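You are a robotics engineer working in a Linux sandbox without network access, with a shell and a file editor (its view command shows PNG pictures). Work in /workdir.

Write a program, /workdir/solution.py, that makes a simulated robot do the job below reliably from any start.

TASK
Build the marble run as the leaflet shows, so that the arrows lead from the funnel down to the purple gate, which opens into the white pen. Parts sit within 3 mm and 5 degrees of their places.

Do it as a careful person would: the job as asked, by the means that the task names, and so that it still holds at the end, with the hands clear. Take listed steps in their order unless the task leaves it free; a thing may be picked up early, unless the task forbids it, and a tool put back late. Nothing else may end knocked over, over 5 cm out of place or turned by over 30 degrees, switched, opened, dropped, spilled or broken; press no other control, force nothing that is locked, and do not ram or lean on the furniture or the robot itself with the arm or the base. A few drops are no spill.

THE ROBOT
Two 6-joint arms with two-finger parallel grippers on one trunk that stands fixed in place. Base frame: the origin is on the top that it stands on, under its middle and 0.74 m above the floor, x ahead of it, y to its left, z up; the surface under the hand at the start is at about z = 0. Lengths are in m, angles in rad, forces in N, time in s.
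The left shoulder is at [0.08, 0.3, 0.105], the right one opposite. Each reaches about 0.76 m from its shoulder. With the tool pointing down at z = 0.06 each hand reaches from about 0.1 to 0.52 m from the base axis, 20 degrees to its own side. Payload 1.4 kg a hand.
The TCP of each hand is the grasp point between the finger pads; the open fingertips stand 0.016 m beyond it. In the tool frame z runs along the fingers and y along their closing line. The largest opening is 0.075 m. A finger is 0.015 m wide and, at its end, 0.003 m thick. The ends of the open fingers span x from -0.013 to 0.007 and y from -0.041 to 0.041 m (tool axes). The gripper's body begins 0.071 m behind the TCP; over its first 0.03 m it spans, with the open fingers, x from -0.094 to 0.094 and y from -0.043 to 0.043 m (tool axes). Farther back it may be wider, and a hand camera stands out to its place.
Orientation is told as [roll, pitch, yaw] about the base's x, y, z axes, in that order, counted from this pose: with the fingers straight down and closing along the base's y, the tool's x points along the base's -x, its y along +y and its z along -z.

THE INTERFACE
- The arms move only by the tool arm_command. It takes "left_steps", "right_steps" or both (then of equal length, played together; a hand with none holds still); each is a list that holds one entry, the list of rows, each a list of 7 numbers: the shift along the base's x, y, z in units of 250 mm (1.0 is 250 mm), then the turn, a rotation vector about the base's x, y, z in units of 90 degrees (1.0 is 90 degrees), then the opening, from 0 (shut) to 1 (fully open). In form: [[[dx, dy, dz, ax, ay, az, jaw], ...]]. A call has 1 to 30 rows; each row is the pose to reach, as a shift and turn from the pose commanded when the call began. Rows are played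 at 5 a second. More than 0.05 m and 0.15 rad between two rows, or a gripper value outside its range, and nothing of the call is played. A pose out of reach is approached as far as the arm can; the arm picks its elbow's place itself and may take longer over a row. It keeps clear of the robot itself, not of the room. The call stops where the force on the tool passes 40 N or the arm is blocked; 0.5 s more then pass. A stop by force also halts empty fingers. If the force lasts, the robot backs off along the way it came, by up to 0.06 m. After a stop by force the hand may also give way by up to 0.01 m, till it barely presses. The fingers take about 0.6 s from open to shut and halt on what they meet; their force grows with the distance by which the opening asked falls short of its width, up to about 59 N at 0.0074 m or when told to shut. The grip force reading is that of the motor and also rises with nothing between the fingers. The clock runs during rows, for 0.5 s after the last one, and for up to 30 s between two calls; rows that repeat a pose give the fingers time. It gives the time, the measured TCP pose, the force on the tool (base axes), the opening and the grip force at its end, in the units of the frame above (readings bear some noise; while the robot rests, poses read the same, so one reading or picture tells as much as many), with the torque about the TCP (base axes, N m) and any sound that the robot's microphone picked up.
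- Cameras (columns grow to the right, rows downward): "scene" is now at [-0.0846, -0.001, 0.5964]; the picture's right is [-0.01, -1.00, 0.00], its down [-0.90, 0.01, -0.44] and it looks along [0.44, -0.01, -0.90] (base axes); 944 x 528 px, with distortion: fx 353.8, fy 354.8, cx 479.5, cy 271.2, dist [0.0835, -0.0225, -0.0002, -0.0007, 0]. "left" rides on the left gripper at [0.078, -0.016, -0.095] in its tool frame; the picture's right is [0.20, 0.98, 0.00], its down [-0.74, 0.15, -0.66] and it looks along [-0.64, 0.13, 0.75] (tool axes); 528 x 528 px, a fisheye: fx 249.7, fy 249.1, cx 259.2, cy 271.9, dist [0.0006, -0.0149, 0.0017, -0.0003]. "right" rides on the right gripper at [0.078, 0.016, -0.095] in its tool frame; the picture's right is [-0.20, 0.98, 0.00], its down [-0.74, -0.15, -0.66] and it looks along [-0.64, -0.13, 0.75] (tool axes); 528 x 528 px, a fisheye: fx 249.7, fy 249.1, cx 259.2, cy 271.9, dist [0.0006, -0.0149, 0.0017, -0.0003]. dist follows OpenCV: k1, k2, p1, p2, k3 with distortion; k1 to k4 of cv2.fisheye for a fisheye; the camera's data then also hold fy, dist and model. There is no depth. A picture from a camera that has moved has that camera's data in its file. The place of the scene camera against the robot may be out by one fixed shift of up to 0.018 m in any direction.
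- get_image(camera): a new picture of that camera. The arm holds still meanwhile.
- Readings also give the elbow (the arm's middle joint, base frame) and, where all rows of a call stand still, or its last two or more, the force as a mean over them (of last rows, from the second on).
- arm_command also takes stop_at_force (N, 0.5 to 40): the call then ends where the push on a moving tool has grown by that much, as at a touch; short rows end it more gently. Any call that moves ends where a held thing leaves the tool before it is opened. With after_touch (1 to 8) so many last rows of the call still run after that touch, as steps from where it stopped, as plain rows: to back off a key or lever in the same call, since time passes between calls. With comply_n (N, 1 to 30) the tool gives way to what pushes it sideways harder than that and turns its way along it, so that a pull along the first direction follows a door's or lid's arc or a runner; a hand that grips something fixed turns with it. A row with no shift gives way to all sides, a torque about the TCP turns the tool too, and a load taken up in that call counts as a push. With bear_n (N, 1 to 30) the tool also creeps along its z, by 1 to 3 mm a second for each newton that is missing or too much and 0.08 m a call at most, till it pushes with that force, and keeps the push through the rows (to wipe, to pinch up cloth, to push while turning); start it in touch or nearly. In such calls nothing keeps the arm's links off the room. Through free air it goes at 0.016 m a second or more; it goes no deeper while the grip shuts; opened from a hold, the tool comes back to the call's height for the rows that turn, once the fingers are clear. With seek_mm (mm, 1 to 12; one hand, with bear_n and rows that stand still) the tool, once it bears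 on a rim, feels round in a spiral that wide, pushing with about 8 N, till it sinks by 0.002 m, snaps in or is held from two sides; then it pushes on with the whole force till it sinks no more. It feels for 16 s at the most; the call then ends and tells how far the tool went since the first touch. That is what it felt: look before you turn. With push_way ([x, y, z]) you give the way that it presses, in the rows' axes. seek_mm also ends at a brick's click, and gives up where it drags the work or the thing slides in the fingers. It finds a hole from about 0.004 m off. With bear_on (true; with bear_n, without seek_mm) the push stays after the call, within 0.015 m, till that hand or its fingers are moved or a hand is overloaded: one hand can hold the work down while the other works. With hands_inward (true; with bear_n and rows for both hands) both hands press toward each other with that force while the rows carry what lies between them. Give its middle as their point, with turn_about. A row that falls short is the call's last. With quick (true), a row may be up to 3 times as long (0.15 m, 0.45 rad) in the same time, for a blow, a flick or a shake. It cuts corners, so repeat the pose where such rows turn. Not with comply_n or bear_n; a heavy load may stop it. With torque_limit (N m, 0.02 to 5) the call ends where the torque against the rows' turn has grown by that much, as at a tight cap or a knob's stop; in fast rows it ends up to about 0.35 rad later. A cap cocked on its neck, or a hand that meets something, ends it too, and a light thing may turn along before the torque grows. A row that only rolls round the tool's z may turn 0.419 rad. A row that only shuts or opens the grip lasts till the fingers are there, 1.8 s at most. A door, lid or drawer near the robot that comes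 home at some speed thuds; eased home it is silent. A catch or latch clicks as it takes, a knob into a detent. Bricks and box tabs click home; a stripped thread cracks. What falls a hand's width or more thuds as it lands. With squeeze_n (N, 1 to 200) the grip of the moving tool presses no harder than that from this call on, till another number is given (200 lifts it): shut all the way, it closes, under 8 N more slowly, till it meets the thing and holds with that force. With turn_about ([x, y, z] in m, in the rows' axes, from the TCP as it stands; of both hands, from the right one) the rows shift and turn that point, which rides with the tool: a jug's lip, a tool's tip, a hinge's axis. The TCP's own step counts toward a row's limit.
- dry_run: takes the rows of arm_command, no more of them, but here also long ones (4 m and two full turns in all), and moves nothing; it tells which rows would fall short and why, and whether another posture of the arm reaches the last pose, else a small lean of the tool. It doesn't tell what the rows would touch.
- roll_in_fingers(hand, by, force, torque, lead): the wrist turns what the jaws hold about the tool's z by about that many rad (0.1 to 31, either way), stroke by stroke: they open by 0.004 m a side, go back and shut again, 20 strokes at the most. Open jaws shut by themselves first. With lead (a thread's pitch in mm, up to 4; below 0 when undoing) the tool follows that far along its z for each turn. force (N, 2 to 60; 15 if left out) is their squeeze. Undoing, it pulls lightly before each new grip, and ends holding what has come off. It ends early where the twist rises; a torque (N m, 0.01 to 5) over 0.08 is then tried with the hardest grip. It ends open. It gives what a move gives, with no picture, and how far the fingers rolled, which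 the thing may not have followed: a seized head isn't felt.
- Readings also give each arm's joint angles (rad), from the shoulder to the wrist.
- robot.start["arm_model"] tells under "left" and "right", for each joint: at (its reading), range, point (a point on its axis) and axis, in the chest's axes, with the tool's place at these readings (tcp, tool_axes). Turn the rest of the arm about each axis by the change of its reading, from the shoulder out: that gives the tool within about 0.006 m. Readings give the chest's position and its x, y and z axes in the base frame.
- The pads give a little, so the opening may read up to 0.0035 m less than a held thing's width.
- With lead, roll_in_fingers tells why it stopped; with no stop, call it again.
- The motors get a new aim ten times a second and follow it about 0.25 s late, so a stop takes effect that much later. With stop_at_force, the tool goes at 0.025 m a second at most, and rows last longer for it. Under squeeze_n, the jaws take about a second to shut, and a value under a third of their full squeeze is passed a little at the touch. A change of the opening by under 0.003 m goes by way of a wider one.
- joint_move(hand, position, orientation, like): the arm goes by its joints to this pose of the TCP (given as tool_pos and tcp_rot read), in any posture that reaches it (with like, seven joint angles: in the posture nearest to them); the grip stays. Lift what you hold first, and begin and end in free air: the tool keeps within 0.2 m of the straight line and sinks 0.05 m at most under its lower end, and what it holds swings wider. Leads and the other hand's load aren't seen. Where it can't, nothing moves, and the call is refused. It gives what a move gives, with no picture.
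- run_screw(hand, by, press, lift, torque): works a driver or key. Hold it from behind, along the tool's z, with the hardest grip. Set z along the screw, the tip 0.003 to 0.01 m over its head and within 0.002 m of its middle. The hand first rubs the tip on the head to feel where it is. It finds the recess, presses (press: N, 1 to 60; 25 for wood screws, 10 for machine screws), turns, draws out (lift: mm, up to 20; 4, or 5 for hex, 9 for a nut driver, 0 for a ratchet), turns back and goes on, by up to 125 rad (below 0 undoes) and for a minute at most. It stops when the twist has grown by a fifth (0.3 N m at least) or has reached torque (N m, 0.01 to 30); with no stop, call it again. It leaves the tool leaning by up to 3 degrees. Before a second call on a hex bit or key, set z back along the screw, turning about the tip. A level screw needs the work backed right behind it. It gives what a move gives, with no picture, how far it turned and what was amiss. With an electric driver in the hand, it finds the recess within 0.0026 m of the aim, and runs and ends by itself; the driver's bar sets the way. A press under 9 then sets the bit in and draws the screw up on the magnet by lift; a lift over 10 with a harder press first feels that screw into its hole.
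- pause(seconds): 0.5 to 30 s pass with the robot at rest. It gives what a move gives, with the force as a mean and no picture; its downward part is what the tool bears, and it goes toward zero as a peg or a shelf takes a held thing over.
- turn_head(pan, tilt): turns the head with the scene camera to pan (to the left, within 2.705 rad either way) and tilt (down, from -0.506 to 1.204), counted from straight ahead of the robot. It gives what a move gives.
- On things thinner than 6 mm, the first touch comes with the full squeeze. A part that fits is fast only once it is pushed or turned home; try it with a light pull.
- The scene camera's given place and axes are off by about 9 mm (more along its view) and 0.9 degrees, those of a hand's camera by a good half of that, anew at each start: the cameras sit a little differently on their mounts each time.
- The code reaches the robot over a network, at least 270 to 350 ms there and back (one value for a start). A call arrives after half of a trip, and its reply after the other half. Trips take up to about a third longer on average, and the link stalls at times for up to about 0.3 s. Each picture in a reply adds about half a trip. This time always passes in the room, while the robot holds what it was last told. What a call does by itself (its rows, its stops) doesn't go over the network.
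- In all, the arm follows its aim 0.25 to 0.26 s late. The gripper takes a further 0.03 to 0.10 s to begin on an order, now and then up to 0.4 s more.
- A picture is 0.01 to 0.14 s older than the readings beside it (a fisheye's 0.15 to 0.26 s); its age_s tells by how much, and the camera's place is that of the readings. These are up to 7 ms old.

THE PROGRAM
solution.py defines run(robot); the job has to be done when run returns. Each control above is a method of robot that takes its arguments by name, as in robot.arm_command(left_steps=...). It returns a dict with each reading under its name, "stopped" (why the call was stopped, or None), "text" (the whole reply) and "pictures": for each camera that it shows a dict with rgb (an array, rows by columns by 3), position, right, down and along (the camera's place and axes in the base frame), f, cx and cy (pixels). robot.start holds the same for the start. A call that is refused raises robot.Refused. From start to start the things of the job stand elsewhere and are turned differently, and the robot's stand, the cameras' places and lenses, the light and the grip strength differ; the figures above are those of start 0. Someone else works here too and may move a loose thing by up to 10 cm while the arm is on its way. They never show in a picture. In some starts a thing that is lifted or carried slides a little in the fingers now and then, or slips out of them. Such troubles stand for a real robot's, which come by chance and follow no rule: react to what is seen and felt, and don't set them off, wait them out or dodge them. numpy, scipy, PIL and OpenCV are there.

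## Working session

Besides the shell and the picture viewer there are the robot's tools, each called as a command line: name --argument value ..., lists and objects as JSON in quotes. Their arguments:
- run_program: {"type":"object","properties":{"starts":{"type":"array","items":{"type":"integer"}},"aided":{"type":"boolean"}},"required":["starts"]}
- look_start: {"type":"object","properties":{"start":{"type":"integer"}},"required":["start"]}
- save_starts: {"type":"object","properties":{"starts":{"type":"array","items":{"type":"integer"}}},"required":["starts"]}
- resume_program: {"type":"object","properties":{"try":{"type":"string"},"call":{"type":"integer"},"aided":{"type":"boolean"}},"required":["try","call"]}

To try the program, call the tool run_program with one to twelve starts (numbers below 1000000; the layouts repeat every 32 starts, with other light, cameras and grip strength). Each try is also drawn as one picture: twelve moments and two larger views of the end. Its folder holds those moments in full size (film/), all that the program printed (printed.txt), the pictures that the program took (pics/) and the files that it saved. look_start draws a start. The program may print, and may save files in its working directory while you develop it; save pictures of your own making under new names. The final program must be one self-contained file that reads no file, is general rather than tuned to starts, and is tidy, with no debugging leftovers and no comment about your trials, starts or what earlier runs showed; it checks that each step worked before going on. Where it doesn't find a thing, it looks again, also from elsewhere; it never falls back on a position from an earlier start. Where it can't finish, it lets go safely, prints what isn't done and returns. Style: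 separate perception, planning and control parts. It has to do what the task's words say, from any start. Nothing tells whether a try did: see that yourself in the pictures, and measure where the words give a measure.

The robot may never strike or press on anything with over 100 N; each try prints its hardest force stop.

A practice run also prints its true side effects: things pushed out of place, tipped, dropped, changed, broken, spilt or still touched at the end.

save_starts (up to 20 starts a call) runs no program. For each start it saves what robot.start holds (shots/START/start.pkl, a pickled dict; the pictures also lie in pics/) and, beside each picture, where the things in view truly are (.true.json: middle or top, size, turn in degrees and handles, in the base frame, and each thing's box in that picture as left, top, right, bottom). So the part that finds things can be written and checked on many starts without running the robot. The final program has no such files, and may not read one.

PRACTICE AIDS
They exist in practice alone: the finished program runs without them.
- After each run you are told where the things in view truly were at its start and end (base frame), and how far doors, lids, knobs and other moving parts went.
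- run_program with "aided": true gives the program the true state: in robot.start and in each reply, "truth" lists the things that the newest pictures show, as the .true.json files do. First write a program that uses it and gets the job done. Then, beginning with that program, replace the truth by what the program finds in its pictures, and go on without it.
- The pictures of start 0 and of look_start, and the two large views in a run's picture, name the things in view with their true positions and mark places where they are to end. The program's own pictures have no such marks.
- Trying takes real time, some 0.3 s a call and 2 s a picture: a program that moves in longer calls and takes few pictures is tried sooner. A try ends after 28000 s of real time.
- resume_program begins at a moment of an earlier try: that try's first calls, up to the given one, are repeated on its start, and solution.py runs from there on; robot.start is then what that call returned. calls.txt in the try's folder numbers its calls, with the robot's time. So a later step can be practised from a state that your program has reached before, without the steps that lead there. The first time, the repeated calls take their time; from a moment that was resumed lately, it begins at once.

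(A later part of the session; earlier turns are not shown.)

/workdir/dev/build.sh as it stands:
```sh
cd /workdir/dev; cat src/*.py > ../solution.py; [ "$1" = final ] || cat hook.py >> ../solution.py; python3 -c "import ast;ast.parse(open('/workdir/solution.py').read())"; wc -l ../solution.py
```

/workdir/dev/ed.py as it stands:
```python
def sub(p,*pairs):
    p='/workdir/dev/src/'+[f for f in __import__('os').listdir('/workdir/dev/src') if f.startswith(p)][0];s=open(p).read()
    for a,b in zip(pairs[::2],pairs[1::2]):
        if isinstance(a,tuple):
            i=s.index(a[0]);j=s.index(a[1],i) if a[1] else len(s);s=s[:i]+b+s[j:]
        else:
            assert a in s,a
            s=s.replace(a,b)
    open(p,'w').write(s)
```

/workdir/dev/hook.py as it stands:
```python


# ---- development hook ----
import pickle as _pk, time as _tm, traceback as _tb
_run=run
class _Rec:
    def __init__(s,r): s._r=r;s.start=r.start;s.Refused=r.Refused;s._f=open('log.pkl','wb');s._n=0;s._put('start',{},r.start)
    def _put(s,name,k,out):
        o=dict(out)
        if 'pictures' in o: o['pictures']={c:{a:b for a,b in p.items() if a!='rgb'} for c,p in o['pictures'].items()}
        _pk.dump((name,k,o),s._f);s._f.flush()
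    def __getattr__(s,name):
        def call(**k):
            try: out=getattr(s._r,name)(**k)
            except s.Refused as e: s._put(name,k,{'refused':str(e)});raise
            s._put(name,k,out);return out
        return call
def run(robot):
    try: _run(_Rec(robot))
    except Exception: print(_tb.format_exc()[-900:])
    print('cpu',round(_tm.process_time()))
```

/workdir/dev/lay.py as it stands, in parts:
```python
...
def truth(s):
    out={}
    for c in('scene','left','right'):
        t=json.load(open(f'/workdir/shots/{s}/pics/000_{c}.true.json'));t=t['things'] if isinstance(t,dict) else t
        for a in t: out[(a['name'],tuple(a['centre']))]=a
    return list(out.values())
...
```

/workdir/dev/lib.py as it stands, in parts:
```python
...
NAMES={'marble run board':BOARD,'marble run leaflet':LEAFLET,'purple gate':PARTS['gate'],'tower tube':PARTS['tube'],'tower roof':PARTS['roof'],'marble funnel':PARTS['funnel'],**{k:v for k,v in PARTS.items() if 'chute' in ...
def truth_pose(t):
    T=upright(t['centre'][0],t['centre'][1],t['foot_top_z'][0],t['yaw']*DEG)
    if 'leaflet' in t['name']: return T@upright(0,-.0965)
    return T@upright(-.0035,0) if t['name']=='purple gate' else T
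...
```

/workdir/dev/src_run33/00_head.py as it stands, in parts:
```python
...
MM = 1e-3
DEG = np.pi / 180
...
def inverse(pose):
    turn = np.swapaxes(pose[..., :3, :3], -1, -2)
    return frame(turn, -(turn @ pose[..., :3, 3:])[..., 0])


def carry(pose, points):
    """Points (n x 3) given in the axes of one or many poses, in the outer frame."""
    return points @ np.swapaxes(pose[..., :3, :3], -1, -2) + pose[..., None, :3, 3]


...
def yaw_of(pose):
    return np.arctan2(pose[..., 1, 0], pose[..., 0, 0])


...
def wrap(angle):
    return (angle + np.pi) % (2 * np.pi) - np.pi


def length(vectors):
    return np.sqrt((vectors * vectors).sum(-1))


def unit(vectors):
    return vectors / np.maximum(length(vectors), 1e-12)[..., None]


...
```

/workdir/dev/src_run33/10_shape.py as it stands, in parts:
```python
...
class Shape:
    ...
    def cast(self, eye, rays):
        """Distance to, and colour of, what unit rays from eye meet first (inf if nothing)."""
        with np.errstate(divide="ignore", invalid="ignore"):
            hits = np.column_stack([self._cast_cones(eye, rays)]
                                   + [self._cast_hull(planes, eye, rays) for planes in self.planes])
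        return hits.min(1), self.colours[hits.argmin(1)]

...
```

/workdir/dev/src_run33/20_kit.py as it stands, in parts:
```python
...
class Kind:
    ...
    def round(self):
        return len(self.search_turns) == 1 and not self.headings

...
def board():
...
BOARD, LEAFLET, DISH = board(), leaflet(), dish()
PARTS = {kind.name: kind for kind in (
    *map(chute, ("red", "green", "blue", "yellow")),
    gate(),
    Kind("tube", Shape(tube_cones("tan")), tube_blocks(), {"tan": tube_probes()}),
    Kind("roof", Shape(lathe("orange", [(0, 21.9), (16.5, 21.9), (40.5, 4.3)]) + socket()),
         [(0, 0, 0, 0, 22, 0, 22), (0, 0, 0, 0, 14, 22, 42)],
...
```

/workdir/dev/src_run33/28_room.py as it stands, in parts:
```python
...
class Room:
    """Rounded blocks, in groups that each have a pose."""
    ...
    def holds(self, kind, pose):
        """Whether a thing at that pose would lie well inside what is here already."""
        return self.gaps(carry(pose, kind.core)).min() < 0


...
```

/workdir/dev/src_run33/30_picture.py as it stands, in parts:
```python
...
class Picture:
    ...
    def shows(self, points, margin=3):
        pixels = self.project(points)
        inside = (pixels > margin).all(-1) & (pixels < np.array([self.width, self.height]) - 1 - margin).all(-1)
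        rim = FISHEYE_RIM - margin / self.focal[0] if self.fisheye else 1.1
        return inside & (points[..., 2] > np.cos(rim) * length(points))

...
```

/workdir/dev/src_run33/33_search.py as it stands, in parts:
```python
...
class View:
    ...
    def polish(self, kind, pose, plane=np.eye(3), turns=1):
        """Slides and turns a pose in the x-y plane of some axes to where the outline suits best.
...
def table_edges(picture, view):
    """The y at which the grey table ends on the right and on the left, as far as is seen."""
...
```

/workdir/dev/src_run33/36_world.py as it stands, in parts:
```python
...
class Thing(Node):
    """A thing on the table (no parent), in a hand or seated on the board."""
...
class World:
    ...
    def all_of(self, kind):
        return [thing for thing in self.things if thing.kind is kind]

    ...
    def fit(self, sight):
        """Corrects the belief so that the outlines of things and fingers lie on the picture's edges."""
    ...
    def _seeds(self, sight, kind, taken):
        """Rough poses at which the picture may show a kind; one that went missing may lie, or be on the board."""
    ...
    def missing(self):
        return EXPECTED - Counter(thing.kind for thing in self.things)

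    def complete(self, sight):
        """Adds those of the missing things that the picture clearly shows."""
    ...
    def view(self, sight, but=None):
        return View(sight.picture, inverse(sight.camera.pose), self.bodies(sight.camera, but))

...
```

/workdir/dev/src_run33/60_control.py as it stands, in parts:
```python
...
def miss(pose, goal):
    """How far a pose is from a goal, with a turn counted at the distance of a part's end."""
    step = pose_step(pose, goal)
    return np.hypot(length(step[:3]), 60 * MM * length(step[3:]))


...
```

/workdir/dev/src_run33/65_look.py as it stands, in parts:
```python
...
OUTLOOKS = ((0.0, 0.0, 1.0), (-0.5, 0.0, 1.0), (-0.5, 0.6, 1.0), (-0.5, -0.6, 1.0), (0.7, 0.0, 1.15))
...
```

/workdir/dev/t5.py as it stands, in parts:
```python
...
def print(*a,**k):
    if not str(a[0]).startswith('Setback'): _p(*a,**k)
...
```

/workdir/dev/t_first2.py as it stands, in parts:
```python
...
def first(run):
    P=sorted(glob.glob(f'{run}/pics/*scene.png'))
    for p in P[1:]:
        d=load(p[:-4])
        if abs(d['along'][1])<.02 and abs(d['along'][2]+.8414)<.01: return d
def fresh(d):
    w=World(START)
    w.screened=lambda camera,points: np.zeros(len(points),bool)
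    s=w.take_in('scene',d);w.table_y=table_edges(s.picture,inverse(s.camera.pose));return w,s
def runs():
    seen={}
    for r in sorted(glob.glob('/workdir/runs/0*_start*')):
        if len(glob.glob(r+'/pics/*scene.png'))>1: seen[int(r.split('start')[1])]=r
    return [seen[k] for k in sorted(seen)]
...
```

```bash
cd /workdir/dev; cat > t_leaf.py <<'EOF'
from t_first2 import *
out=[]
for run in runs():
    d=first(run)
    if d is None: continue
    n=int(run.split('start')[1]);w,s=fresh(d)
    T=[t for t in truth(n%32) if 'leaflet' in t['name']]
    v=w.view(s);seeds=w._seeds(s,LEAFLET,Room())[:3]
    def err(p): 
        if not T: return (p[:2,3]/MM).round().tolist()+[round(yaw_of(p)/DEG)]
        t=truth_pose(T[0]);return ((p[:2,3]-t[:2,3])/MM).round().tolist()+[round(wrap(yaw_of(p)-yaw_of(t))/DEG)]
    print(n,'T' if T else '-',[err(p) for p in seeds],flush=True)
EOF
timeout 550 python3 t_leaf.py
```

```text
0 - [[538.0, 88.0, -90], [450.0, 124.0, -126], [462.0, 184.0, -128]]
1 T [[17.0, -9.0, -1], [-95.0, 35.0, -35], [-83.0, 67.0, -37]]
2 - [[514.0, -64.0, -90], [510.0, -148.0, -90], [210.0, 108.0, -124]]
3 T [[25.0, 2.0, -2], [-163.0, -6.0, 32], [-139.0, -38.0, 40]]
4 T [[28.0, 11.0, 1], [28.0, -73.0, 1], [-220.0, 71.0, -39]]
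5 - [[518.0, -28.0, -90], [518.0, 20.0, -90], [94.0, 0.0, -54]]
6 T [[9.0, 5.0, -1], [5.0, -79.0, 1], [-191.0, 57.0, 7]]
7 - [[546.0, -24.0, -90], [466.0, 56.0, -124], [442.0, 20.0, -128]]
8 - [[562.0, -24.0, -90], [350.0, 32.0, -86], [562.0, -104.0, -90]]
9 - [[514.0, 84.0, -88], [198.0, 244.0, -94], [506.0, 52.0, -86]]
10 - [[494.0, 92.0, -90], [290.0, 164.0, -80], [398.0, 192.0, -130]]
11 - [[494.0, -268.0, -90], [294.0, -308.0, -50], [406.0, -164.0, -130]]
13 - [[534.0, 0.0, -86], [538.0, -84.0, -82], [526.0, 52.0, -86]]
14 - [[530.0, -24.0, -90], [218.0, 108.0, -120], [190.0, 108.0, -112]]
15 T [[3.0, -4.0, 0], [-1.0, -88.0, 0], [-197.0, 140.0, -38]]
20 - [[534.0, 348.0, -90], [202.0, 352.0, -120], [206.0, 380.0, -124]]
23 T [[3.0, -2.0, 0], [-69.0, 86.0, -36], [-257.0, -22.0, 38]]
24 - [[538.0, -68.0, -90], [534.0, -148.0, -90], [318.0, -172.0, -50]]
25 T [[18.0, -7.0, -1], [14.0, -91.0, 3], [-386.0, 93.0, 39]]
26 - [[554.0, -236.0, -90], [318.0, -292.0, -50], [490.0, -128.0, -128]]
27 T [[-16.0, 4.0, 0], [-112.0, 76.0, -38], [-132.0, 48.0, -42]]
28 - [[558.0, 68.0, -90], [350.0, 72.0, -82], [474.0, 156.0, -126]]
29 T [[15.0, -10.0, 2], [-353.0, 178.0, -26], [-377.0, 178.0, -22]]
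30 - [[530.0, 68.0, -98], [158.0, 76.0, -78], [246.0, 112.0, -120]]
31 - [[518.0, 48.0, -88], [434.0, 116.0, -118], [398.0, 96.0, -130]]
33 T [[37.0, 3.0, 1], [-39.0, 103.0, -37], [-199.0, -5.0, -31]]
34 - [[542.0, -72.0, -92], [538.0, -156.0, -92], [234.0, 92.0, -130]]
44 T [[44.0, -37.0, -1], [44.0, -117.0, 1], [-404.0, 163.0, 23]]
46 - [[558.0, -24.0, -90], [234.0, 104.0, -122], [558.0, -108.0, -86]]
48 T [[14.0, -6.0, 0], [10.0, -42.0, -2], [10.0, -94.0, 2]]
49 T [[20.0, -8.0, -1], [-60.0, 88.0, -37], [-184.0, -40.0, 41]]
50 T [[38.0, -7.0, 0], [-54.0, 77.0, -40], [-74.0, 77.0, -44]]
51 - [[550.0, -100.0, -90], [466.0, -16.0, -122], [358.0, -152.0, -70]]
53 - [[522.0, -4.0, -90], [522.0, 48.0, -92], [514.0, -84.0, -92]]
54 T [[13.0, -5.0, 4], [21.0, -85.0, 2], [5.0, 47.0, 0]]
63 - [[502.0, 52.0, -86], [422.0, 120.0, -120], [330.0, 20.0, -62]]
100 T [[4.0, 27.0, -1], [-240.0, 67.0, -37], [-328.0, 67.0, 3]]
101 - [[530.0, -40.0, -88], [98.0, -12.0, -56], [38.0, -20.0, -52]]
102 T [[-7.0, 9.0, -1], [-11.0, -75.0, 1], [-203.0, 61.0, 7]]
103 - [[534.0, -28.0, -90], [434.0, 64.0, -128], [454.0, 72.0, -126]]
104 - [[526.0, -32.0, -90], [326.0, 24.0, -86], [522.0, 20.0, -92]]
105 - [[538.0, 88.0, -88], [194.0, 240.0, -86], [538.0, 8.0, -90]]
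128 - [[530.0, 80.0, -90], [454.0, 168.0, -126], [450.0, 132.0, -116]]
129 T [[-7.0, -17.0, -1], [-111.0, 27.0, -35], [-15.0, -57.0, 1]]
130 - [[530.0, -48.0, -92], [222.0, 120.0, -124], [82.0, 116.0, -66]]
131 T [[5.0, -2.0, 0], [-179.0, -6.0, 30], [-151.0, -38.0, 40]]
138 - [[486.0, 84.0, -90], [394.0, 176.0, -130], [222.0, 200.0, -90]]
139 - [[506.0, -252.0, -92], [418.0, -152.0, -130], [306.0, -296.0, -50]]
140 T [[48.0, -5.0, -1], [48.0, -85.0, -1], [-408.0, 187.0, 25]]
141 - [[518.0, -16.0, -88], [518.0, -100.0, -84], [514.0, 32.0, -88]]
142 - [[578.0, -32.0, -92], [250.0, 104.0, -122], [182.0, 24.0, -58]]
143 T [[43.0, -12.0, 2], [43.0, -92.0, 0], [39.0, 36.0, 0]]
144 T [[-6.0, -10.0, 0], [-10.0, -94.0, 4], [-226.0, -78.0, 44]]
145 T [[-8.0, 8.0, 3], [-96.0, 104.0, -37], [-164.0, -32.0, 41]]
146 T [[-6.0, -7.0, 0], [-118.0, 69.0, -42], [-14.0, 41.0, 0]]
147 - [[550.0, -124.0, -90], [474.0, -40.0, -124], [362.0, -168.0, -64]]
148 - [[518.0, 328.0, -90], [214.0, 340.0, -118], [214.0, 372.0, -128]]
149 - [[538.0, 32.0, -92], [214.0, 176.0, -128], [534.0, -48.0, -94]]
150 T [[13.0, -5.0, 0], [17.0, -89.0, 2], [-471.0, 87.0, 36]]
151 T [[23.0, -6.0, 0], [-57.0, 82.0, -34], [-249.0, -22.0, 36]]
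152 - [[514.0, -72.0, -92], [514.0, -156.0, -90], [298.0, -176.0, -50]]
153 T [[18.0, 1.0, -1], [-382.0, 97.0, 41], [10.0, -79.0, 1]]
154 - [[534.0, -208.0, -90], [302.0, -268.0, -50], [470.0, -104.0, -128]]
155 T [[20.0, -16.0, 0], [-244.0, 48.0, -40], [-100.0, 32.0, -40]]
156 - [[534.0, 64.0, -92], [330.0, 72.0, -84], [450.0, 152.0, -126]]
157 T [[43.0, -14.0, -2], [-349.0, 186.0, -28], [-377.0, 182.0, -22]]
158 - [[510.0, 72.0, -96], [134.0, 80.0, -80], [118.0, 8.0, -52]]
159 - [[502.0, 48.0, -88], [426.0, 116.0, -118], [354.0, 12.0, -56]]
188 - [[534.0, 52.0, -88], [454.0, 120.0, -118], [338.0, 68.0, -84]]
192 - [[474.0, 108.0, -124], [578.0, 68.0, -90], [378.0, 92.0, -96]]
225 T [[-3.0, -1.0, 3], [-3.0, -37.0, 3], [-111.0, 43.0, -33]]
258 - [[486.0, -60.0, -90], [142.0, 112.0, -106], [482.0, -144.0, -88]]
291 T [[21.0, 6.0, 0], [-167.0, -6.0, 32], [21.0, -78.0, 0]]
324 T [[8.0, 3.0, -1], [-232.0, 71.0, -37], [-252.0, 11.0, -35]]
357 - [[522.0, -16.0, -90], [98.0, 12.0, -56], [162.0, 96.0, -122]]
390 T [[29.0, 5.0, -1], [-171.0, 57.0, 7], [-307.0, 89.0, 39]]
423 - [[550.0, -12.0, -92], [470.0, 84.0, -128], [442.0, 32.0, -128]]
456 - [[550.0, -40.0, -90], [346.0, 20.0, -88], [206.0, 52.0, -74]]
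489 - [[526.0, 92.0, -90], [202.0, 248.0, -90], [274.0, 248.0, -126]]
522 - [[482.0, 88.0, -90], [390.0, 204.0, -128], [226.0, 212.0, -92]]
```

```bash
cd /workdir/dev; python3 - <<'EOF'
from ed import sub
sub('20','''    search_turns: np.ndarray = field(default_factory=lambda: np.zeros(1))
''','''    search_turns: np.ndarray = field(default_factory=lambda: np.zeros(1))
''')
sub('36','''        if kind is LEAFLET:
            return self._seeds(sight, kind, Room())[:1]
        taken, view, trials, found = self.taken(), self.view(sight), [], []
''','''        taken, view, trials, found = self.taken(), self.view(sight), [], []
        if kind is LEAFLET:  # the brown of the real board must not pass for that of the drawn ones
            drawn = MM * np.array(kind.probes["brown"])
            return [seed for seed in self._seeds(sight, kind, Room())
                    if np.isinf(cast(view.bodies, unit(carry(view.base @ seed, drawn)))[0]).mean() > 0.8][:1]
''','''            if score > (0.35 if kind is DISH else 0.45) and not taken.holds(kind, pose):
''','''            if score > self.LEAST_SCORE.get(kind, 0.45) and not taken.holds(kind, pose):
''','''    HEADING_MARGIN = 22   # lead in the votes that settles a heading
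''','''    HEADING_MARGIN = 22   # lead in the votes that settles a heading
    LEAST_SCORE = {BOARD: 0.2, DISH: 0.35}  # the board is sought before the picture's scale is known
''','''        """Adds those of the missing things that the picture clearly shows."""
        known = len(self.things)
        for kind, count in self.missing().items():
''','''        """Adds those of the missing things that the picture clearly shows, once the board has set the scale."""
        self._admit(sight, self.missing() & Counter([BOARD]))
        if self.all_of(BOARD):
            self._admit(sight, self.missing())

    def _admit(self, sight, wanted):
        known = len(self.things)
        for kind, count in wanted.items():
''')
sub('65','''            if not world.things:
                world.table_y = table_edges(sight.picture, inverse(sight.camera.pose))
            else:
                world.fit(sight)
''','''            if world.things:
                world.fit(sight)
            elif outlook == OUTLOOKS[0]:
                world.table_y = table_edges(sight.picture, inverse(sight.camera.pose))
''')
EOF
cat > t_all.py <<'EOF'
from t_first2 import *
part=int(sys.argv[1])
for run in runs()[part::2]:
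    d=first(run)
    if d is None: continue
    n=int(run.split('start')[1]);w,s=fresh(d)
    # false board
    v=w.view(s);C=sorted(((v.polish(BOARD,sd)) for sd in w._seeds(s,BOARD,Room())[:5]),key=lambda t:-t[0]);fs=[]
    for sc,pose,_ in C[1:4]:
        if miss(pose,C[0][1])<.02: continue
        w2,s2=fresh(d);w2.things.append(Thing(w2.belief,BOARD,pose,s2.camera));w2.fit(s2);fs.append(s2.support[w2.things[0]])
    w.complete(s)
    T=[t for t in truth(n%32) if t['name'] in NAMES];L=[t for t in T if 'leaflet' in t['name']]
    p=w.all_of(LEAFLET)[0].pose if w.all_of(LEAFLET) else None
    Bt=truth_pose([t for t in T if 'board' in t['name']][0]);corr=Bt@inverse(w.board.pose)
    le=None if p is None else (((corr@p)[:2,3]-truth_pose(L[0])[:2,3])/MM).round().tolist()+[round(wrap(yaw_of(corr@p)-yaw_of(truth_pose(L[0])))/DEG)] if L else ('abs',((corr@p)[:2,3]/MM).round().tolist(),round(yaw_of(p)/DEG))
    P=[t for t in w.things if t.kind in PARTS.values()]
    false=[(t.kind.name,(t.pose[:2,3]/MM).round().tolist()) for t in P if min([length((corr@t.pose)[:2,3]-np.array(x['centre'][:2])) for x in T if NAMES[x['name']] is t.kind]+[9])>.04]
    print(n,'false board %.2f'%max(fs),'board %.2f'%s.support[w.board],'leaf',le,'missing',{k.name:c for k,c in w.missing().items()},'?',false,'weak %.2f'%min(s.support[t] for t in P),flush=True)
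EOF
(timeout 570 python3 t_all.py 0 > /tmp/a0.txt 2>&1 &  timeout 570 python3 t_all.py 1 > /tmp/a1.txt 2>&1; wait); sort -n /tmp/a0.txt /tmp/a1.txt
```

```text
0 false board 0.35 board 0.90 leaf ('abs', [539.0, 77.0], -92) missing {} ? [] weak 0.77
1 false board 0.42 board 0.86 leaf [4.0, -1.0, 1] missing {'tube': 1} ? [] weak 0.78
2 false board 0.40 board 0.82 leaf ('abs', [519.0, -68.0], -90) missing {} ? [] weak 0.76
3 false board 0.44 board 0.89 leaf [7.0, -1.0, -1] missing {'funnel': 1} ? [] weak 0.77
4 false board 0.37 board 0.85 leaf [10.0, 1.0, 0] missing {'tube': 2} ? [] weak 0.80
5 false board 0.42 board 0.93 leaf ('abs', [532.0, -30.0], -90) missing {} ? [] weak 0.77
6 false board 0.38 board 0.89 leaf [7.0, -6.0, -1] missing {} ? [] weak 0.80
7 false board 0.40 board 0.90 leaf ('abs', [538.0, -27.0], -90) missing {} ? [] weak 0.70
8 false board 0.32 board 0.89 leaf ('abs', [534.0, -32.0], -90) missing {} ? [] weak 0.71
9 false board 0.44 board 0.90 leaf ('abs', [529.0, 93.0], -88) missing {'tube': 1} ? [] weak 0.79
10 false board 0.42 board 0.91 leaf ('abs', [491.0, 86.0], -90) missing {'tube': 1} ? [] weak 0.69
11 false board 0.46 board 0.87 leaf ('abs', [485.0, -261.0], -90) missing {'yellow chute': 1, 'tube': 1} ? [] weak 0.72
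13 false board 0.38 board 0.89 leaf ('abs', [528.0, -28.0], -86) missing {} ? [] weak 0.77
14 false board 0.42 board 0.92 leaf ('abs', [534.0, -32.0], -90) missing {} ? [] weak 0.66
15 false board 0.48 board 0.87 leaf [6.0, 2.0, 0] missing {} ? [] weak 0.78
20 false board 0.51 board 0.87 leaf ('abs', [528.0, 331.0], -90) missing {'tube': 1} ? [] weak 0.78
23 false board 0.45 board 0.92 leaf [6.0, -2.0, 1] missing {'gate': 1, 'tube': 1} ? [] weak 0.76
24 false board 0.40 board 0.90 leaf ('abs', [516.0, -58.0], -92) missing {'tube': 1} ? [] weak 0.79
25 false board 0.38 board 0.86 leaf [5.0, -2.0, 1] missing {'gate': 1, 'tube': 1} ? [] weak 0.78
26 false board 0.37 board 0.92 leaf ('abs', [537.0, -216.0], -90) missing {'blue chute': 1, 'tube': 1} ? [] weak 0.78
27 false board 0.43 board 0.91 leaf [3.0, 2.0, 1] missing {} ? [] weak 0.77
28 false board 0.37 board 0.90 leaf ('abs', [526.0, 71.0], -90) missing {'roof': 1} ? [] weak 0.71
29 false board 0.41 board 0.93 leaf [5.0, -1.0, -1] missing {} ? [] weak 0.73
30 false board 0.41 board 0.92 leaf ('abs', [515.0, 57.0], -98) missing {'dish': 1} ? [] weak 0.80
31 false board 0.37 board 0.95 leaf ('abs', [500.0, 52.0], -88) missing {} ? [] weak 0.64
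33 false board 0.41 board 0.86 leaf [9.0, -0.0, 1] missing {'tube': 1} ? [] weak 0.78
34 false board 0.40 board 0.79 leaf ('abs', [523.0, -62.0], -92) missing {} ? [] weak 0.81
44 false board 0.34 board 0.84 leaf [9.0, -1.0, 1] missing {} ? [] weak 0.79
46 false board 0.39 board 0.92 leaf ('abs', [531.0, -33.0], -90) missing {} ? [] weak 0.84
48 false board 0.38 board 0.83 leaf [5.0, -2.0, 1] missing {'tube': 1} ? [] weak 0.79
49 false board 0.38 board 0.91 leaf [5.0, -1.0, 0] missing {'gate': 1} ? [] weak 0.74
50 false board 0.40 board 0.92 leaf [4.0, 1.0, -1] missing {} ? [] weak 0.62
51 false board 0.39 board 0.92 leaf ('abs', [538.0, -106.0], -90) missing {'tube': 1} ? [] weak 0.76
53 false board 0.46 board 0.92 leaf ('abs', [533.0, 21.0], -92) missing {} ? [] weak 0.72
54 false board 0.33 board 0.93 leaf [5.0, 4.0, 2] missing {'tube': 1} ? [] weak 0.79
63 false board 0.36 board 0.91 leaf ('abs', [503.0, 54.0], -88) missing {} ? [] weak 0.71
100 false board 0.44 board 0.82 leaf [7.0, -1.0, -3] missing {'tube': 2} ? [] weak 0.82
101 false board 0.42 board 0.93 leaf ('abs', [529.0, -33.0], -88) missing {} ? [] weak 0.80
102 false board 0.37 board 0.90 leaf [6.0, -2.0, -2] missing {} ? [] weak 0.82
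103 false board 0.43 board 0.90 leaf ('abs', [542.0, -25.0], -90) missing {} ? [] weak 0.80
104 false board 0.39 board 0.90 leaf ('abs', [531.0, -32.0], -90) missing {} ? [] weak 0.79
105 false board 0.46 board 0.92 leaf ('abs', [528.0, 91.0], -88) missing {'tube': 1} ? [] weak 0.73
128 false board 0.33 board 0.90 leaf ('abs', [539.0, 76.0], -90) missing {} ? [] weak 0.80
129 false board 0.44 board 0.87 leaf [8.0, -0.0, 0] missing {'tube': 1} ? [] weak 0.79
130 false board 0.39 board 0.81 leaf ('abs', [521.0, -66.0], -92) missing {} ? [] weak 0.74
131 false board 0.42 board 0.89 leaf [5.0, -2.0, 0] missing {'funnel': 1} ? [] weak 0.84
138 false board 0.42 board 0.92 leaf ('abs', [491.0, 88.0], -90) missing {'green chute': 1, 'tube': 1} ? [] weak 0.70
139 false board 0.38 board 0.82 leaf ('abs', [487.0, -260.0], -92) missing {'yellow chute': 1, 'tube': 1} ? [] weak 0.77
140 false board 0.36 board 0.79 leaf [7.0, -1.0, -1] missing {} ? [] weak 0.77
141 false board 0.38 board 0.90 leaf ('abs', [525.0, -26.0], -88) missing {} ? [] weak 0.77
142 false board 0.45 board 0.92 leaf ('abs', [535.0, -30.0], -92) missing {} ? [] weak 0.80
143 false board 0.50 board 0.90 leaf [7.0, 3.0, 0] missing {} ? [] weak 0.70
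144 false board 0.45 board 0.88 leaf [5.0, -2.0, 0] missing {'tube': 1} ? [] weak 0.78
145 false board 0.40 board 0.92 leaf [4.0, 1.0, 0] missing {'gate': 1} ? [] weak 0.79
146 false board 0.41 board 0.92 leaf [6.0, 2.0, -1] missing {} ? [] weak 0.75
147 false board 0.41 board 0.89 leaf ('abs', [536.0, -108.0], -90) missing {'tube': 1} ? [] weak 0.75
148 false board 0.47 board 0.83 leaf ('abs', [526.0, 325.0], -90) missing {} ? [] weak 0.81
149 false board 0.38 board 0.93 leaf ('abs', [532.0, 18.0], -92) missing {} ? [] weak 0.81
150 false board 0.41 board 0.93 leaf [6.0, 3.0, 1] missing {'tube': 1} ? [] weak 0.79
151 false board 0.47 board 0.91 leaf [5.0, -1.0, 0] missing {'gate': 1} ? [] weak 0.66
152 false board 0.41 board 0.90 leaf ('abs', [516.0, -56.0], -92) missing {'tube': 1} ? [] weak 0.80
153 false board 0.32 board 0.87 leaf [6.0, -3.0, 1] missing {'gate': 1, 'tube': 1} ? [] weak 0.76
154 false board 0.38 board 0.87 leaf ('abs', [537.0, -218.0], -90) missing {'blue chute': 1} ? [] weak 0.79
155 false board 0.43 board 0.89 leaf [5.0, 1.0, 1] missing {} ? [] weak 0.76
156 false board 0.45 board 0.89 leaf ('abs', [525.0, 71.0], -92) missing {'roof': 1} ? [] weak 0.70
157 false board 0.31 board 0.93 leaf [3.0, -0.0, 0] missing {} ? [] weak 0.71
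158 false board 0.50 board 0.94 leaf ('abs', [517.0, 56.0], -98) missing {} ? [] weak 0.79
159 false board 0.37 board 0.91 leaf ('abs', [498.0, 49.0], -88) missing {'red chute': 1} ? [] weak 0.79
188 false board 0.42 board 0.92 leaf ('abs', [522.0, 72.0], -88) missing {'roof': 1} ? [] weak 0.71
192 false board 0.35 board 0.90 leaf ('abs', [542.0, 74.0], -88) missing {} ? [] weak 0.81
225 false board 0.42 board 0.90 leaf [5.0, 0.0, 0] missing {'tube': 1} ? [] weak 0.67
258 false board 0.38 board 0.83 leaf ('abs', [519.0, -64.0], -90) missing {} ? [] weak 0.77
291 false board 0.36 board 0.91 leaf [6.0, 2.0, -2] missing {'funnel': 1} ? [] weak 0.84
324 false board 0.42 board 0.84 leaf [7.0, 2.0, -1] missing {'tube': 2} ? [] weak 0.74
357 false board 0.43 board 0.92 leaf ('abs', [534.0, -34.0], -90) missing {} ? [] weak 0.76
390 false board 0.39 board 0.88 leaf [5.0, -1.0, -2] missing {'dish': 1} ? [] weak 0.72
423 false board 0.42 board 0.89 leaf ('abs', [538.0, -24.0], -90) missing {} ? [] weak 0.76
456 false board 0.40 board 0.91 leaf ('abs', [530.0, -32.0], -90) missing {} ? [] weak 0.76
489 false board 0.48 board 0.93 leaf ('abs', [527.0, 92.0], -90) missing {'tube': 1} ? [] weak 0.81
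522 false board 0.42 board 0.91 leaf ('abs', [491.0, 88.0], -90) missing {'tube': 1} ? [] weak 0.62
```

```bash
cd /workdir; cat runs/033_start423/printed.txt; wc -l runs/033_start423/calls.txt; cat dev/src/67_carry.py
```

```text
Setback: the gate would not go on to its spigot.
Setback: the right arm stopped short: stopped in row 5 (right hand): the held thing left the tool; the commanded pose is now the measured one.
Setback: the right arm stopped short: out of reach.
The marble run is built.
492 runs/033_start423/calls.txt
# ======================================================================================
# The job: carrying one part
# ======================================================================================

HOVER = SPIGOT + 7 * MM
SEATING_PUSH = -6.0 * UP
DRAW_IN = 0.4 * MM  # by which an arm draws a part toward its foot as it presses
SEAT_SEARCH = MM * np.array([(0, 0, 0), (0, 0, 0)] + circle(1.6, 0)[::2])
GAP_TOLERANCE = 2.5 * MM
GATE_TOLERANCE = 2.5 * DEG
EMPTY = 10 * MM  # shut fingers that read less hold nothing
MAX_DETOURS = 5  # carries in a row that fill no slot


class Carrier:
    """Takes a part and seats it or puts it down, checking each stage by sight and touch."""

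    def __init__(self, world, planner, arms, lookout):
        self.world, self.planner, self.arms, self.lookout = world, planner, arms, lookout
        self.detours = 0
        self.aimed_at = None  # hand and pose of the last hold that was chosen
        self.way_out = None   # hand, opening and way that lead off the part that the fingers are at

    def perform(self, move):
        self.take(move)
        if move.slot:
            self.seat(move)
        elif move.goal is None:
            self.unload(move.hand, move.thing)
        else:
            self.put_down(move)

    def choose_hold(self, hand, thing, holds, width, on_tower):
        choice = self.planner.best_hold(hand, thing, holds, width, on_tower)
        if choice is None:
            raise Setback(f"the {hand.name} hand has no room at the {thing.kind.name}")
        self.aimed_at = hand, choice[0]
        return choice

    def grip(self, move, hold):
        """Shuts the fingers on a part and gives its pose in the hand's axes.

        Fingertips that catch the shoulder under a spigot try once more, a little higher.
        """
        hand, thing, arm = move.hand, move.thing, self.arms[move.hand]
        opening = arm.opening
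        for goal in (hold, shifted(hold, MM * thing.pose[:3, 2])):
            arm.set_opening(opening)
            arm.reach(goal, 1.5 * MM)
            if miss(hand.pose, goal) > 6 * MM:
                raise Setback(f"the fingers did not get around the {thing.kind.name}")
            local = inverse(hand.pose) @ thing.pose
            arm.set_opening(0.0)
            if move.width == SPIGOT_WIDTH and hand.width > TUBE_WIDTH - 3 * MM:
                move.width = TUBE_WIDTH
            if abs(hand.width + PAD_GIVE - move.width) <= 3 * MM:
                return local
            if not move.width == SPIGOT_WIDTH < hand.width:
                break
        raise Setback(f"the fingers did not close on the {thing.kind.name}")

    def take(self, move):
        """Goes to a part, finds it anew from near by, grips it and lifts it."""
        hand, thing, arm = move.hand, move.thing, self.arms[move.hand]
        on_tower = thing.pose[2, 3] > FIRST_FOOT / 2
        hold, way = self.choose_hold(hand, thing, (thing.pose @ move.grasp)[None], move.width, on_tower)
        arm.set_opening(way.opening(move.width))
        self.arms.travel(hand, hand.solve(way.entry(hold)))
        thing.blur(NUDGE)
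        for _ in range(3):
            sight = self.lookout.look(hand)
            if not sight.confirms(thing, 0.6):
                self.lookout.disbelieve(thing, sight)
            hold = thing.pose @ move.grasp
            if miss(hand.pose, way.entry(hold)) < 6 * MM:
                break
            arm.reach(way.entry(hold), 2 * MM)
        self.lookout.recheck_heading(sight, thing)
        arm.reach(way.entry(hold), 3 * MM, tries=2)
        self.way_out = hand, arm.opening, way
        thing.stance_known = False
        local, yaw_doubt = self.grip(move, hold), thing.doubt[5]
        local[1, 3] = inverse(move.grasp)[1, 3]
        thing.attach(hand, local, IN_HAND)
        thing.stance_known = True
        thing.blur(np.r_[0, 0, 0, 0, 0, yaw_doubt * (not thing.kind.round)], local[:3, :3])
        self.way_out = None
        arm.straight(shifted(hand.pose, way.lift(on_tower)))
        self.check_load(hand, thing)

    def check_load(self, hand, thing, doubt=1.0, insist=True):
        """Sees how a part lies in the fingers now."""
        thing.blur(doubt * IN_HAND)
        sight = self.lookout.picture(hand.name)
        if hand.width < EMPTY:
            raise Setback(f"the {thing.kind.name} has slipped out of the fingers")
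        if not self.world.fit_held(sight, thing).confirms(thing) and insist:
            raise Setback(f"the {thing.kind.name} is not in the fingers as it should be")
        return sight

    def bring(self, move):
        """Carries the held part over its goal; gives the turn of a round part there, and the way."""
        hand, thing, on_tower = move.hand, move.thing, move.slot is not None
        goal = self.world.seat_of(move.slot) if on_tower else move.goal
        turns = upright(0, 0, 0, (yaw_of(move.goal) - yaw_of(goal) + AROUND) if thing.kind.round else np.zeros(1))
        hold, way = self.choose_hold(hand, thing, goal @ turns @ inverse(thing.local), move.width, on_tower)
        turn = inverse(goal) @ hold @ thing.local
        self.arms.travel(hand, hand.solve(shifted(hold, way.lift(on_tower))), thing)
        sight, tower = self.check_load(hand, thing, insist=on_tower), self.world.tower()
        if on_tower and any(map(sight.denies, tower)) and not any(map(sight.confirms, tower)):
            raise Setback("the board is not to be seen where it was")
        return turn, way

    def put_down(self, move):
        """Sets the held part down on the table."""
        hand, thing, arm = move.hand, move.thing, self.arms[move.hand]
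        turn, way = self.bring(move)
        hold = move.goal @ turn @ inverse(thing.local)
        arm.reach(shifted(hold, 5 * MM * UP), 2 * MM)
        arm.straight(hold, stride=4 * MM, push=-3.0 * UP)
        self.let_go(move, way, thing.pose if thing.fallen else upright(*thing.pose[:2, 3], 0, yaw_of(thing.pose)))
        sight = self.lookout.look(hand)
        if not sight.confirms(thing):
            self.lookout.disbelieve(thing, sight)
        self.detours += 1
        if self.detours > MAX_DETOURS:
            raise Setback("the parts are only being moved about")

    def unload(self, hand, thing):
        move = self.planner.unloading(hand, thing)
        if move is None:
            raise Setback(f"there is no free place for the {thing.kind.name}")
        self.put_down(move)

    def plumb_shift(self, hand, slot):
        """How far aside of its spigots a part is pressed home, so that their play does not add up."""
        place = self.world.place_of(slot)[:3, 3]
        outward = unit((place - ARM_FOOT[hand.name]) * [1, 1, 0])
        return np.clip(place - self.world.seat_of(slot)[:3, 3], -MM, MM) * [1, 1, 0] + DRAW_IN * outward

    def lower_on(self, move, turn, aside):
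        """One try at putting the held part on its spigots; gives how far aside it came down if it meets a rim."""
        hand, thing, slot, arm = move.hand, move.thing, move.slot, self.arms[move.hand]

        def hold(height, aside=0.0):
            return shifted(self.world.seat_of(slot) @ turn, aside + height * UP) @ inverse(thing.local)

        for _ in range(3):
            arm.straight(hold(HOVER), stride=5 * MM)
            self.check_load(hand, thing, 0.5)
            if miss(hand.pose, hold(HOVER)) < 4 * MM:
                break
        plumb = self.plumb_shift(hand, slot)
        arm.straight(hold(SPIGOT + 1.5 * MM, aside), hold(2 * MM, aside + plumb), stride=2.2 * MM)
        if self.world.gap_under(thing, slot) < 7 * MM:
            arm.straight(hold(0.0, plumb), stride=4 * MM, push=SEATING_PUSH)
        arm.relax()
        thing.blur(0.7 * IN_HAND)
        self.lookout.look(hand)
        if self.world.gap_under(thing, slot) < 4.5 * MM:
            return None
        astray = (thing.pose[:3, 3] - self.world.seat_of(slot)[:3, 3] - aside) * [1, 1, 0]
        arm.straight(shifted(hand.pose, (hold(HOVER + 8 * MM) - hand.pose)[2, 3] * UP), stride=6 * MM)
        return astray

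    def seat(self, move):
        """Puts the held part on its spigots, feeling around for them if need be, and lets go."""
        turn, way = self.bring(move)
        trim = np.zeros(3)
        for aside in SEAT_SEARCH:
            astray = self.lower_on(move, turn, aside + trim)
            if astray is None:
                break
            trim = np.clip(0.5 * (trim - astray), -1.5 * MM, 1.5 * MM)
        else:
            raise Setback(f"the {move.thing.kind.name} would not go on to its spigot")
        self.let_go(move, way, self.world.settled(move.thing, move.slot))
        if move.slot in self.world.slots:
            self.check_seat(move.hand, move.thing, move.slot)

    def let_go(self, move, way, pose):
        hand, arm = move.hand, self.arms[move.hand]
        arm.relax()
        move.thing.attach(None, pose, (1.5 if move.slot else 3.0) * NUDGE)
        self.way_out = hand, way.opening(move.width), way
        self.back_off()

    def back_off(self):
        (hand, opening, way), self.way_out = self.way_out, None
        self.arms[hand].set_opening(opening)
        self.arms[hand].straight(way.entry(hand.pose))

    def check_seat(self, hand, thing, slot):
        """Measures how a part sits that has been let go; unless it sits right, it stays a loose one."""
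        board, turnable = self.world.board, bool(thing.kind.headings) and len(slot.pegs) == 1

        def attach(sigma):
            thing.attach(board, inverse(board.pose) @ self.world.settled(thing, slot), sigma)

        try:
            attach(spread((0.7, 0.7, 2.0), (1.0, 1.0, 3.0 if turnable else 0.3)))
            board.blur(spread((0.5, 0.5, 0), (0, 0, 0.2)))
            sight = self.lookout.look(hand)
            if sight.denies(thing):
                raise Setback(f"the {thing.kind.name} did not stay in its place")
            self.lookout.recheck_heading(sight, thing)
            if self.world.gap_under(thing, slot) > GAP_TOLERANCE:
                raise Setback(f"the {thing.kind.name} does not sit down fully")
            if turnable:
                self.lookout.inspect(hand, thing, 0.8 * DEG)
                thing.heading_known = True
                if abs(wrap(yaw_of(thing.pose) - yaw_of(self.world.place_of(slot)))) > GATE_TOLERANCE:
                    raise Setback(f"the {thing.kind.name} is not turned right")
        except Setback:
            thing.attach(None, thing.pose, spread(1.0, 0.7))
            raise
        attach(spread(0.3, (0.3, 0.3, 1.0 if turnable else 0.15)))
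        slot.part, self.detours = thing, 0

    def withdraw(self):
        """Gets both hands empty and away from the work, whatever they were doing."""
        if self.way_out:
            self.back_off()
        for thing in [thing for thing in self.world.things if isinstance(thing.parent, Hand)]:
            hand = thing.parent
            if hand.width < EMPTY:
                self.world.forget(thing)
            else:
                self.unload(hand, thing)
        self.arms.park_both()
```

View /workdir/runs/033_start423/film.png

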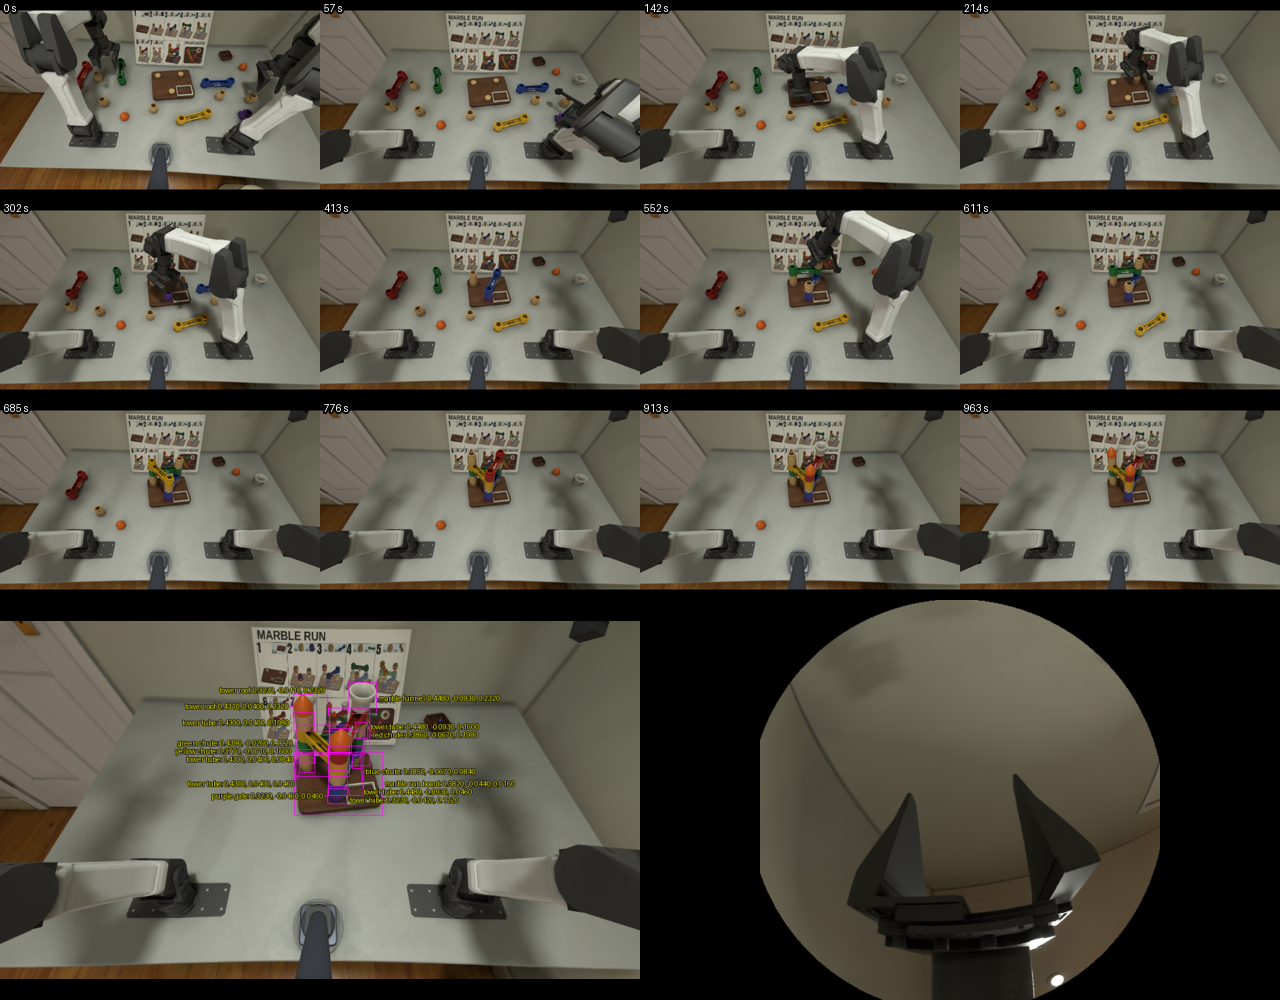

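```bash
cd /workdir/dev; bash build.sh; python3 lint.py; cp -r src src_run34
```

```text
2673 ../solution.py
unused def __str__
unused def __len__
unused def __getattr__
unused attr _n
2659 125     def __init__(s,r): s._r=r;s.start=r.start;s.Refused=r.Refused;s._f=open('log.pkl','wb');s._n=0;s._put('start',{},r.start)
```

run_program --starts '[192,423]'

```text
start 192: the program ran to its end; ended at 901 s after 419 calls; force stops 0; side effects: none; picture: runs/035_start192/film.png
truly, at the start (base frame, m): marble run board middle [0.409, 0.011, 0.016], turned -90.0 degrees; purple gate middle [0.108, -0.06, 0.025], turned 97.0 degrees; blue chute middle [0.23, -0.31, 0.025], turned -85.0 degrees; green chute middle [0.481, 0.296, 0.025], turned -90.0 degrees; yellow chute middle [0.427, -0.27, 0.025], turned -99.0 degrees; red chute middle [0.369, 0.327, 0.025], turned -83.0 degrees; tower tube middle [0.252, 0.074, 0.025], turned -151.0 degrees; tower tube middle [0.232, 0.314, 0.025], turned -108.0 degrees; tower tube middle [0.3, 0.188, 0.025], turned -142.0 degrees; tower tube middle [0.281, 0.525, 0.025], turned -119.0 degrees; tower tube middle [0.333, -0.289, 0.025], turned 19.0 degrees; tower tube middle [0.584, -0.241, 0.025], turned 7.0 degrees; marble funnel middle [0.368, -0.533, 0.021], turned 22.0 degrees; tower roof middle [0.424, 0.513, 0.021], turned 10.0 degrees; tower roof middle [0.309, -0.374, 0.021], turned -176.0 degrees; marble middle [0.629, -0.33, 0.012], turned -90.0 degrees
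truly, at the end (base frame, m): marble run board middle [0.409, 0.011, 0.016], turned -90.0 degrees; purple gate middle [0.351, 0.018, 0.046], turned -89.0 degrees; blue chute middle [0.409, -0.013, 0.084], turned 149.0 degrees; green chute middle [0.467, 0.02, 0.122], turned -91.0 degrees; yellow chute middle [0.41, 0.055, 0.16], turned 29.0 degrees; red chute middle [0.409, -0.013, 0.198], turned 149.0 degrees; tower tube middle [0.467, -0.047, 0.046], turned -178.0 degrees; tower tube middle [0.468, 0.088, 0.198], turned -79.0 degrees; tower tube middle [0.468, 0.087, 0.084], turned -143.0 degrees; tower tube middle [0.468, 0.088, 0.046], turned 165.0 degrees; tower tube middle [0.351, 0.022, 0.122], turned 62.0 degrees; tower tube middle [0.467, -0.047, 0.16], turned 23.0 degrees; marble funnel middle [0.467, -0.047, 0.232], turned 83.0 degrees; tower roof middle [0.351, 0.021, 0.232], turned -64.0 degrees; tower roof middle [0.468, 0.087, 0.232], turned -117.0 degrees
Setback: the tube is not to be seen where it was.
The marble run is built.
cpu 127

start 423: the program ran to its end; ended at 1094 s after 550 calls; force stops 0; side effects: none; picture: runs/035_start423/film.png
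truly, at the start (base frame, m): marble run board middle [0.382, -0.044, 0.016], turned -82.0 degrees; purple gate middle [0.208, -0.395, 0.025], turned 46.0 degrees; blue chute middle [0.396, -0.297, 0.025], turned -86.0 degrees; green chute middle [0.451, 0.256, 0.025], turned 12.0 degrees; yellow chute middle [0.18, -0.151, 0.025], turned 108.0 degrees; red chute middle [0.409, 0.467, 0.025], turned 176.0 degrees; tower tube middle [0.218, 0.048, 0.025], turned -34.0 degrees; tower tube middle [0.404, 0.376, 0.025], turned 42.0 degrees; tower tube middle [0.24, 0.302, 0.025], turned -162.0 degrees; tower tube middle [0.263, 0.445, 0.025], turned -79.0 degrees; tower tube middle [0.301, -0.449, 0.025], turned 98.0 degrees; tower tube middle [0.313, -0.299, 0.025], turned -138.0 degrees; marble funnel middle [0.458, -0.578, 0.021], turned 178.0 degrees; tower roof middle [0.171, 0.189, 0.021], turned -109.0 degrees; tower roof middle [0.536, -0.475, 0.021], turned 89.0 degrees; marble middle [0.629, -0.38, 0.012], turned -90.0 degrees
truly, at the end (base frame, m): marble run board middle [0.382, -0.044, 0.016], turned -82.0 degrees; purple gate middle [0.323, -0.045, 0.046], turned -81.0 degrees; blue chute middle [0.386, -0.067, 0.084], turned 158.0 degrees; green chute middle [0.439, -0.026, 0.122], turned -82.0 degrees; yellow chute middle [0.377, 0.0, 0.16], turned 38.0 degrees; red chute middle [0.386, -0.067, 0.198], turned 158.0 degrees; tower tube middle [0.449, -0.092, 0.16], turned -42.0 degrees; tower tube middle [0.43, 0.041, 0.046], turned -11.0 degrees; tower tube middle [0.431, 0.042, 0.198], turned -140.0 degrees; tower tube middle [0.43, 0.041, 0.084], turned -147.0 degrees; tower tube middle [0.448, -0.093, 0.046], turned 164.0 degrees; tower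 tube middle [0.324, -0.042, 0.122], turned -101.0 degrees; marble funnel middle [0.448, -0.093, 0.232], turned -115.0 degrees; tower roof middle [0.431, 0.042, 0.232], turned -147.0 degrees; tower roof middle [0.323, -0.041, 0.232], turned 125.0 degrees
Setback: the gate would not go on to its spigot.
Setback: the gate is not to be seen where it was.
Setback: the left arm stopped short: stopped in row 10 (left hand): the held thing left the tool; the commanded pose is now the measured one.
The marble run is built.
cpu 126
```

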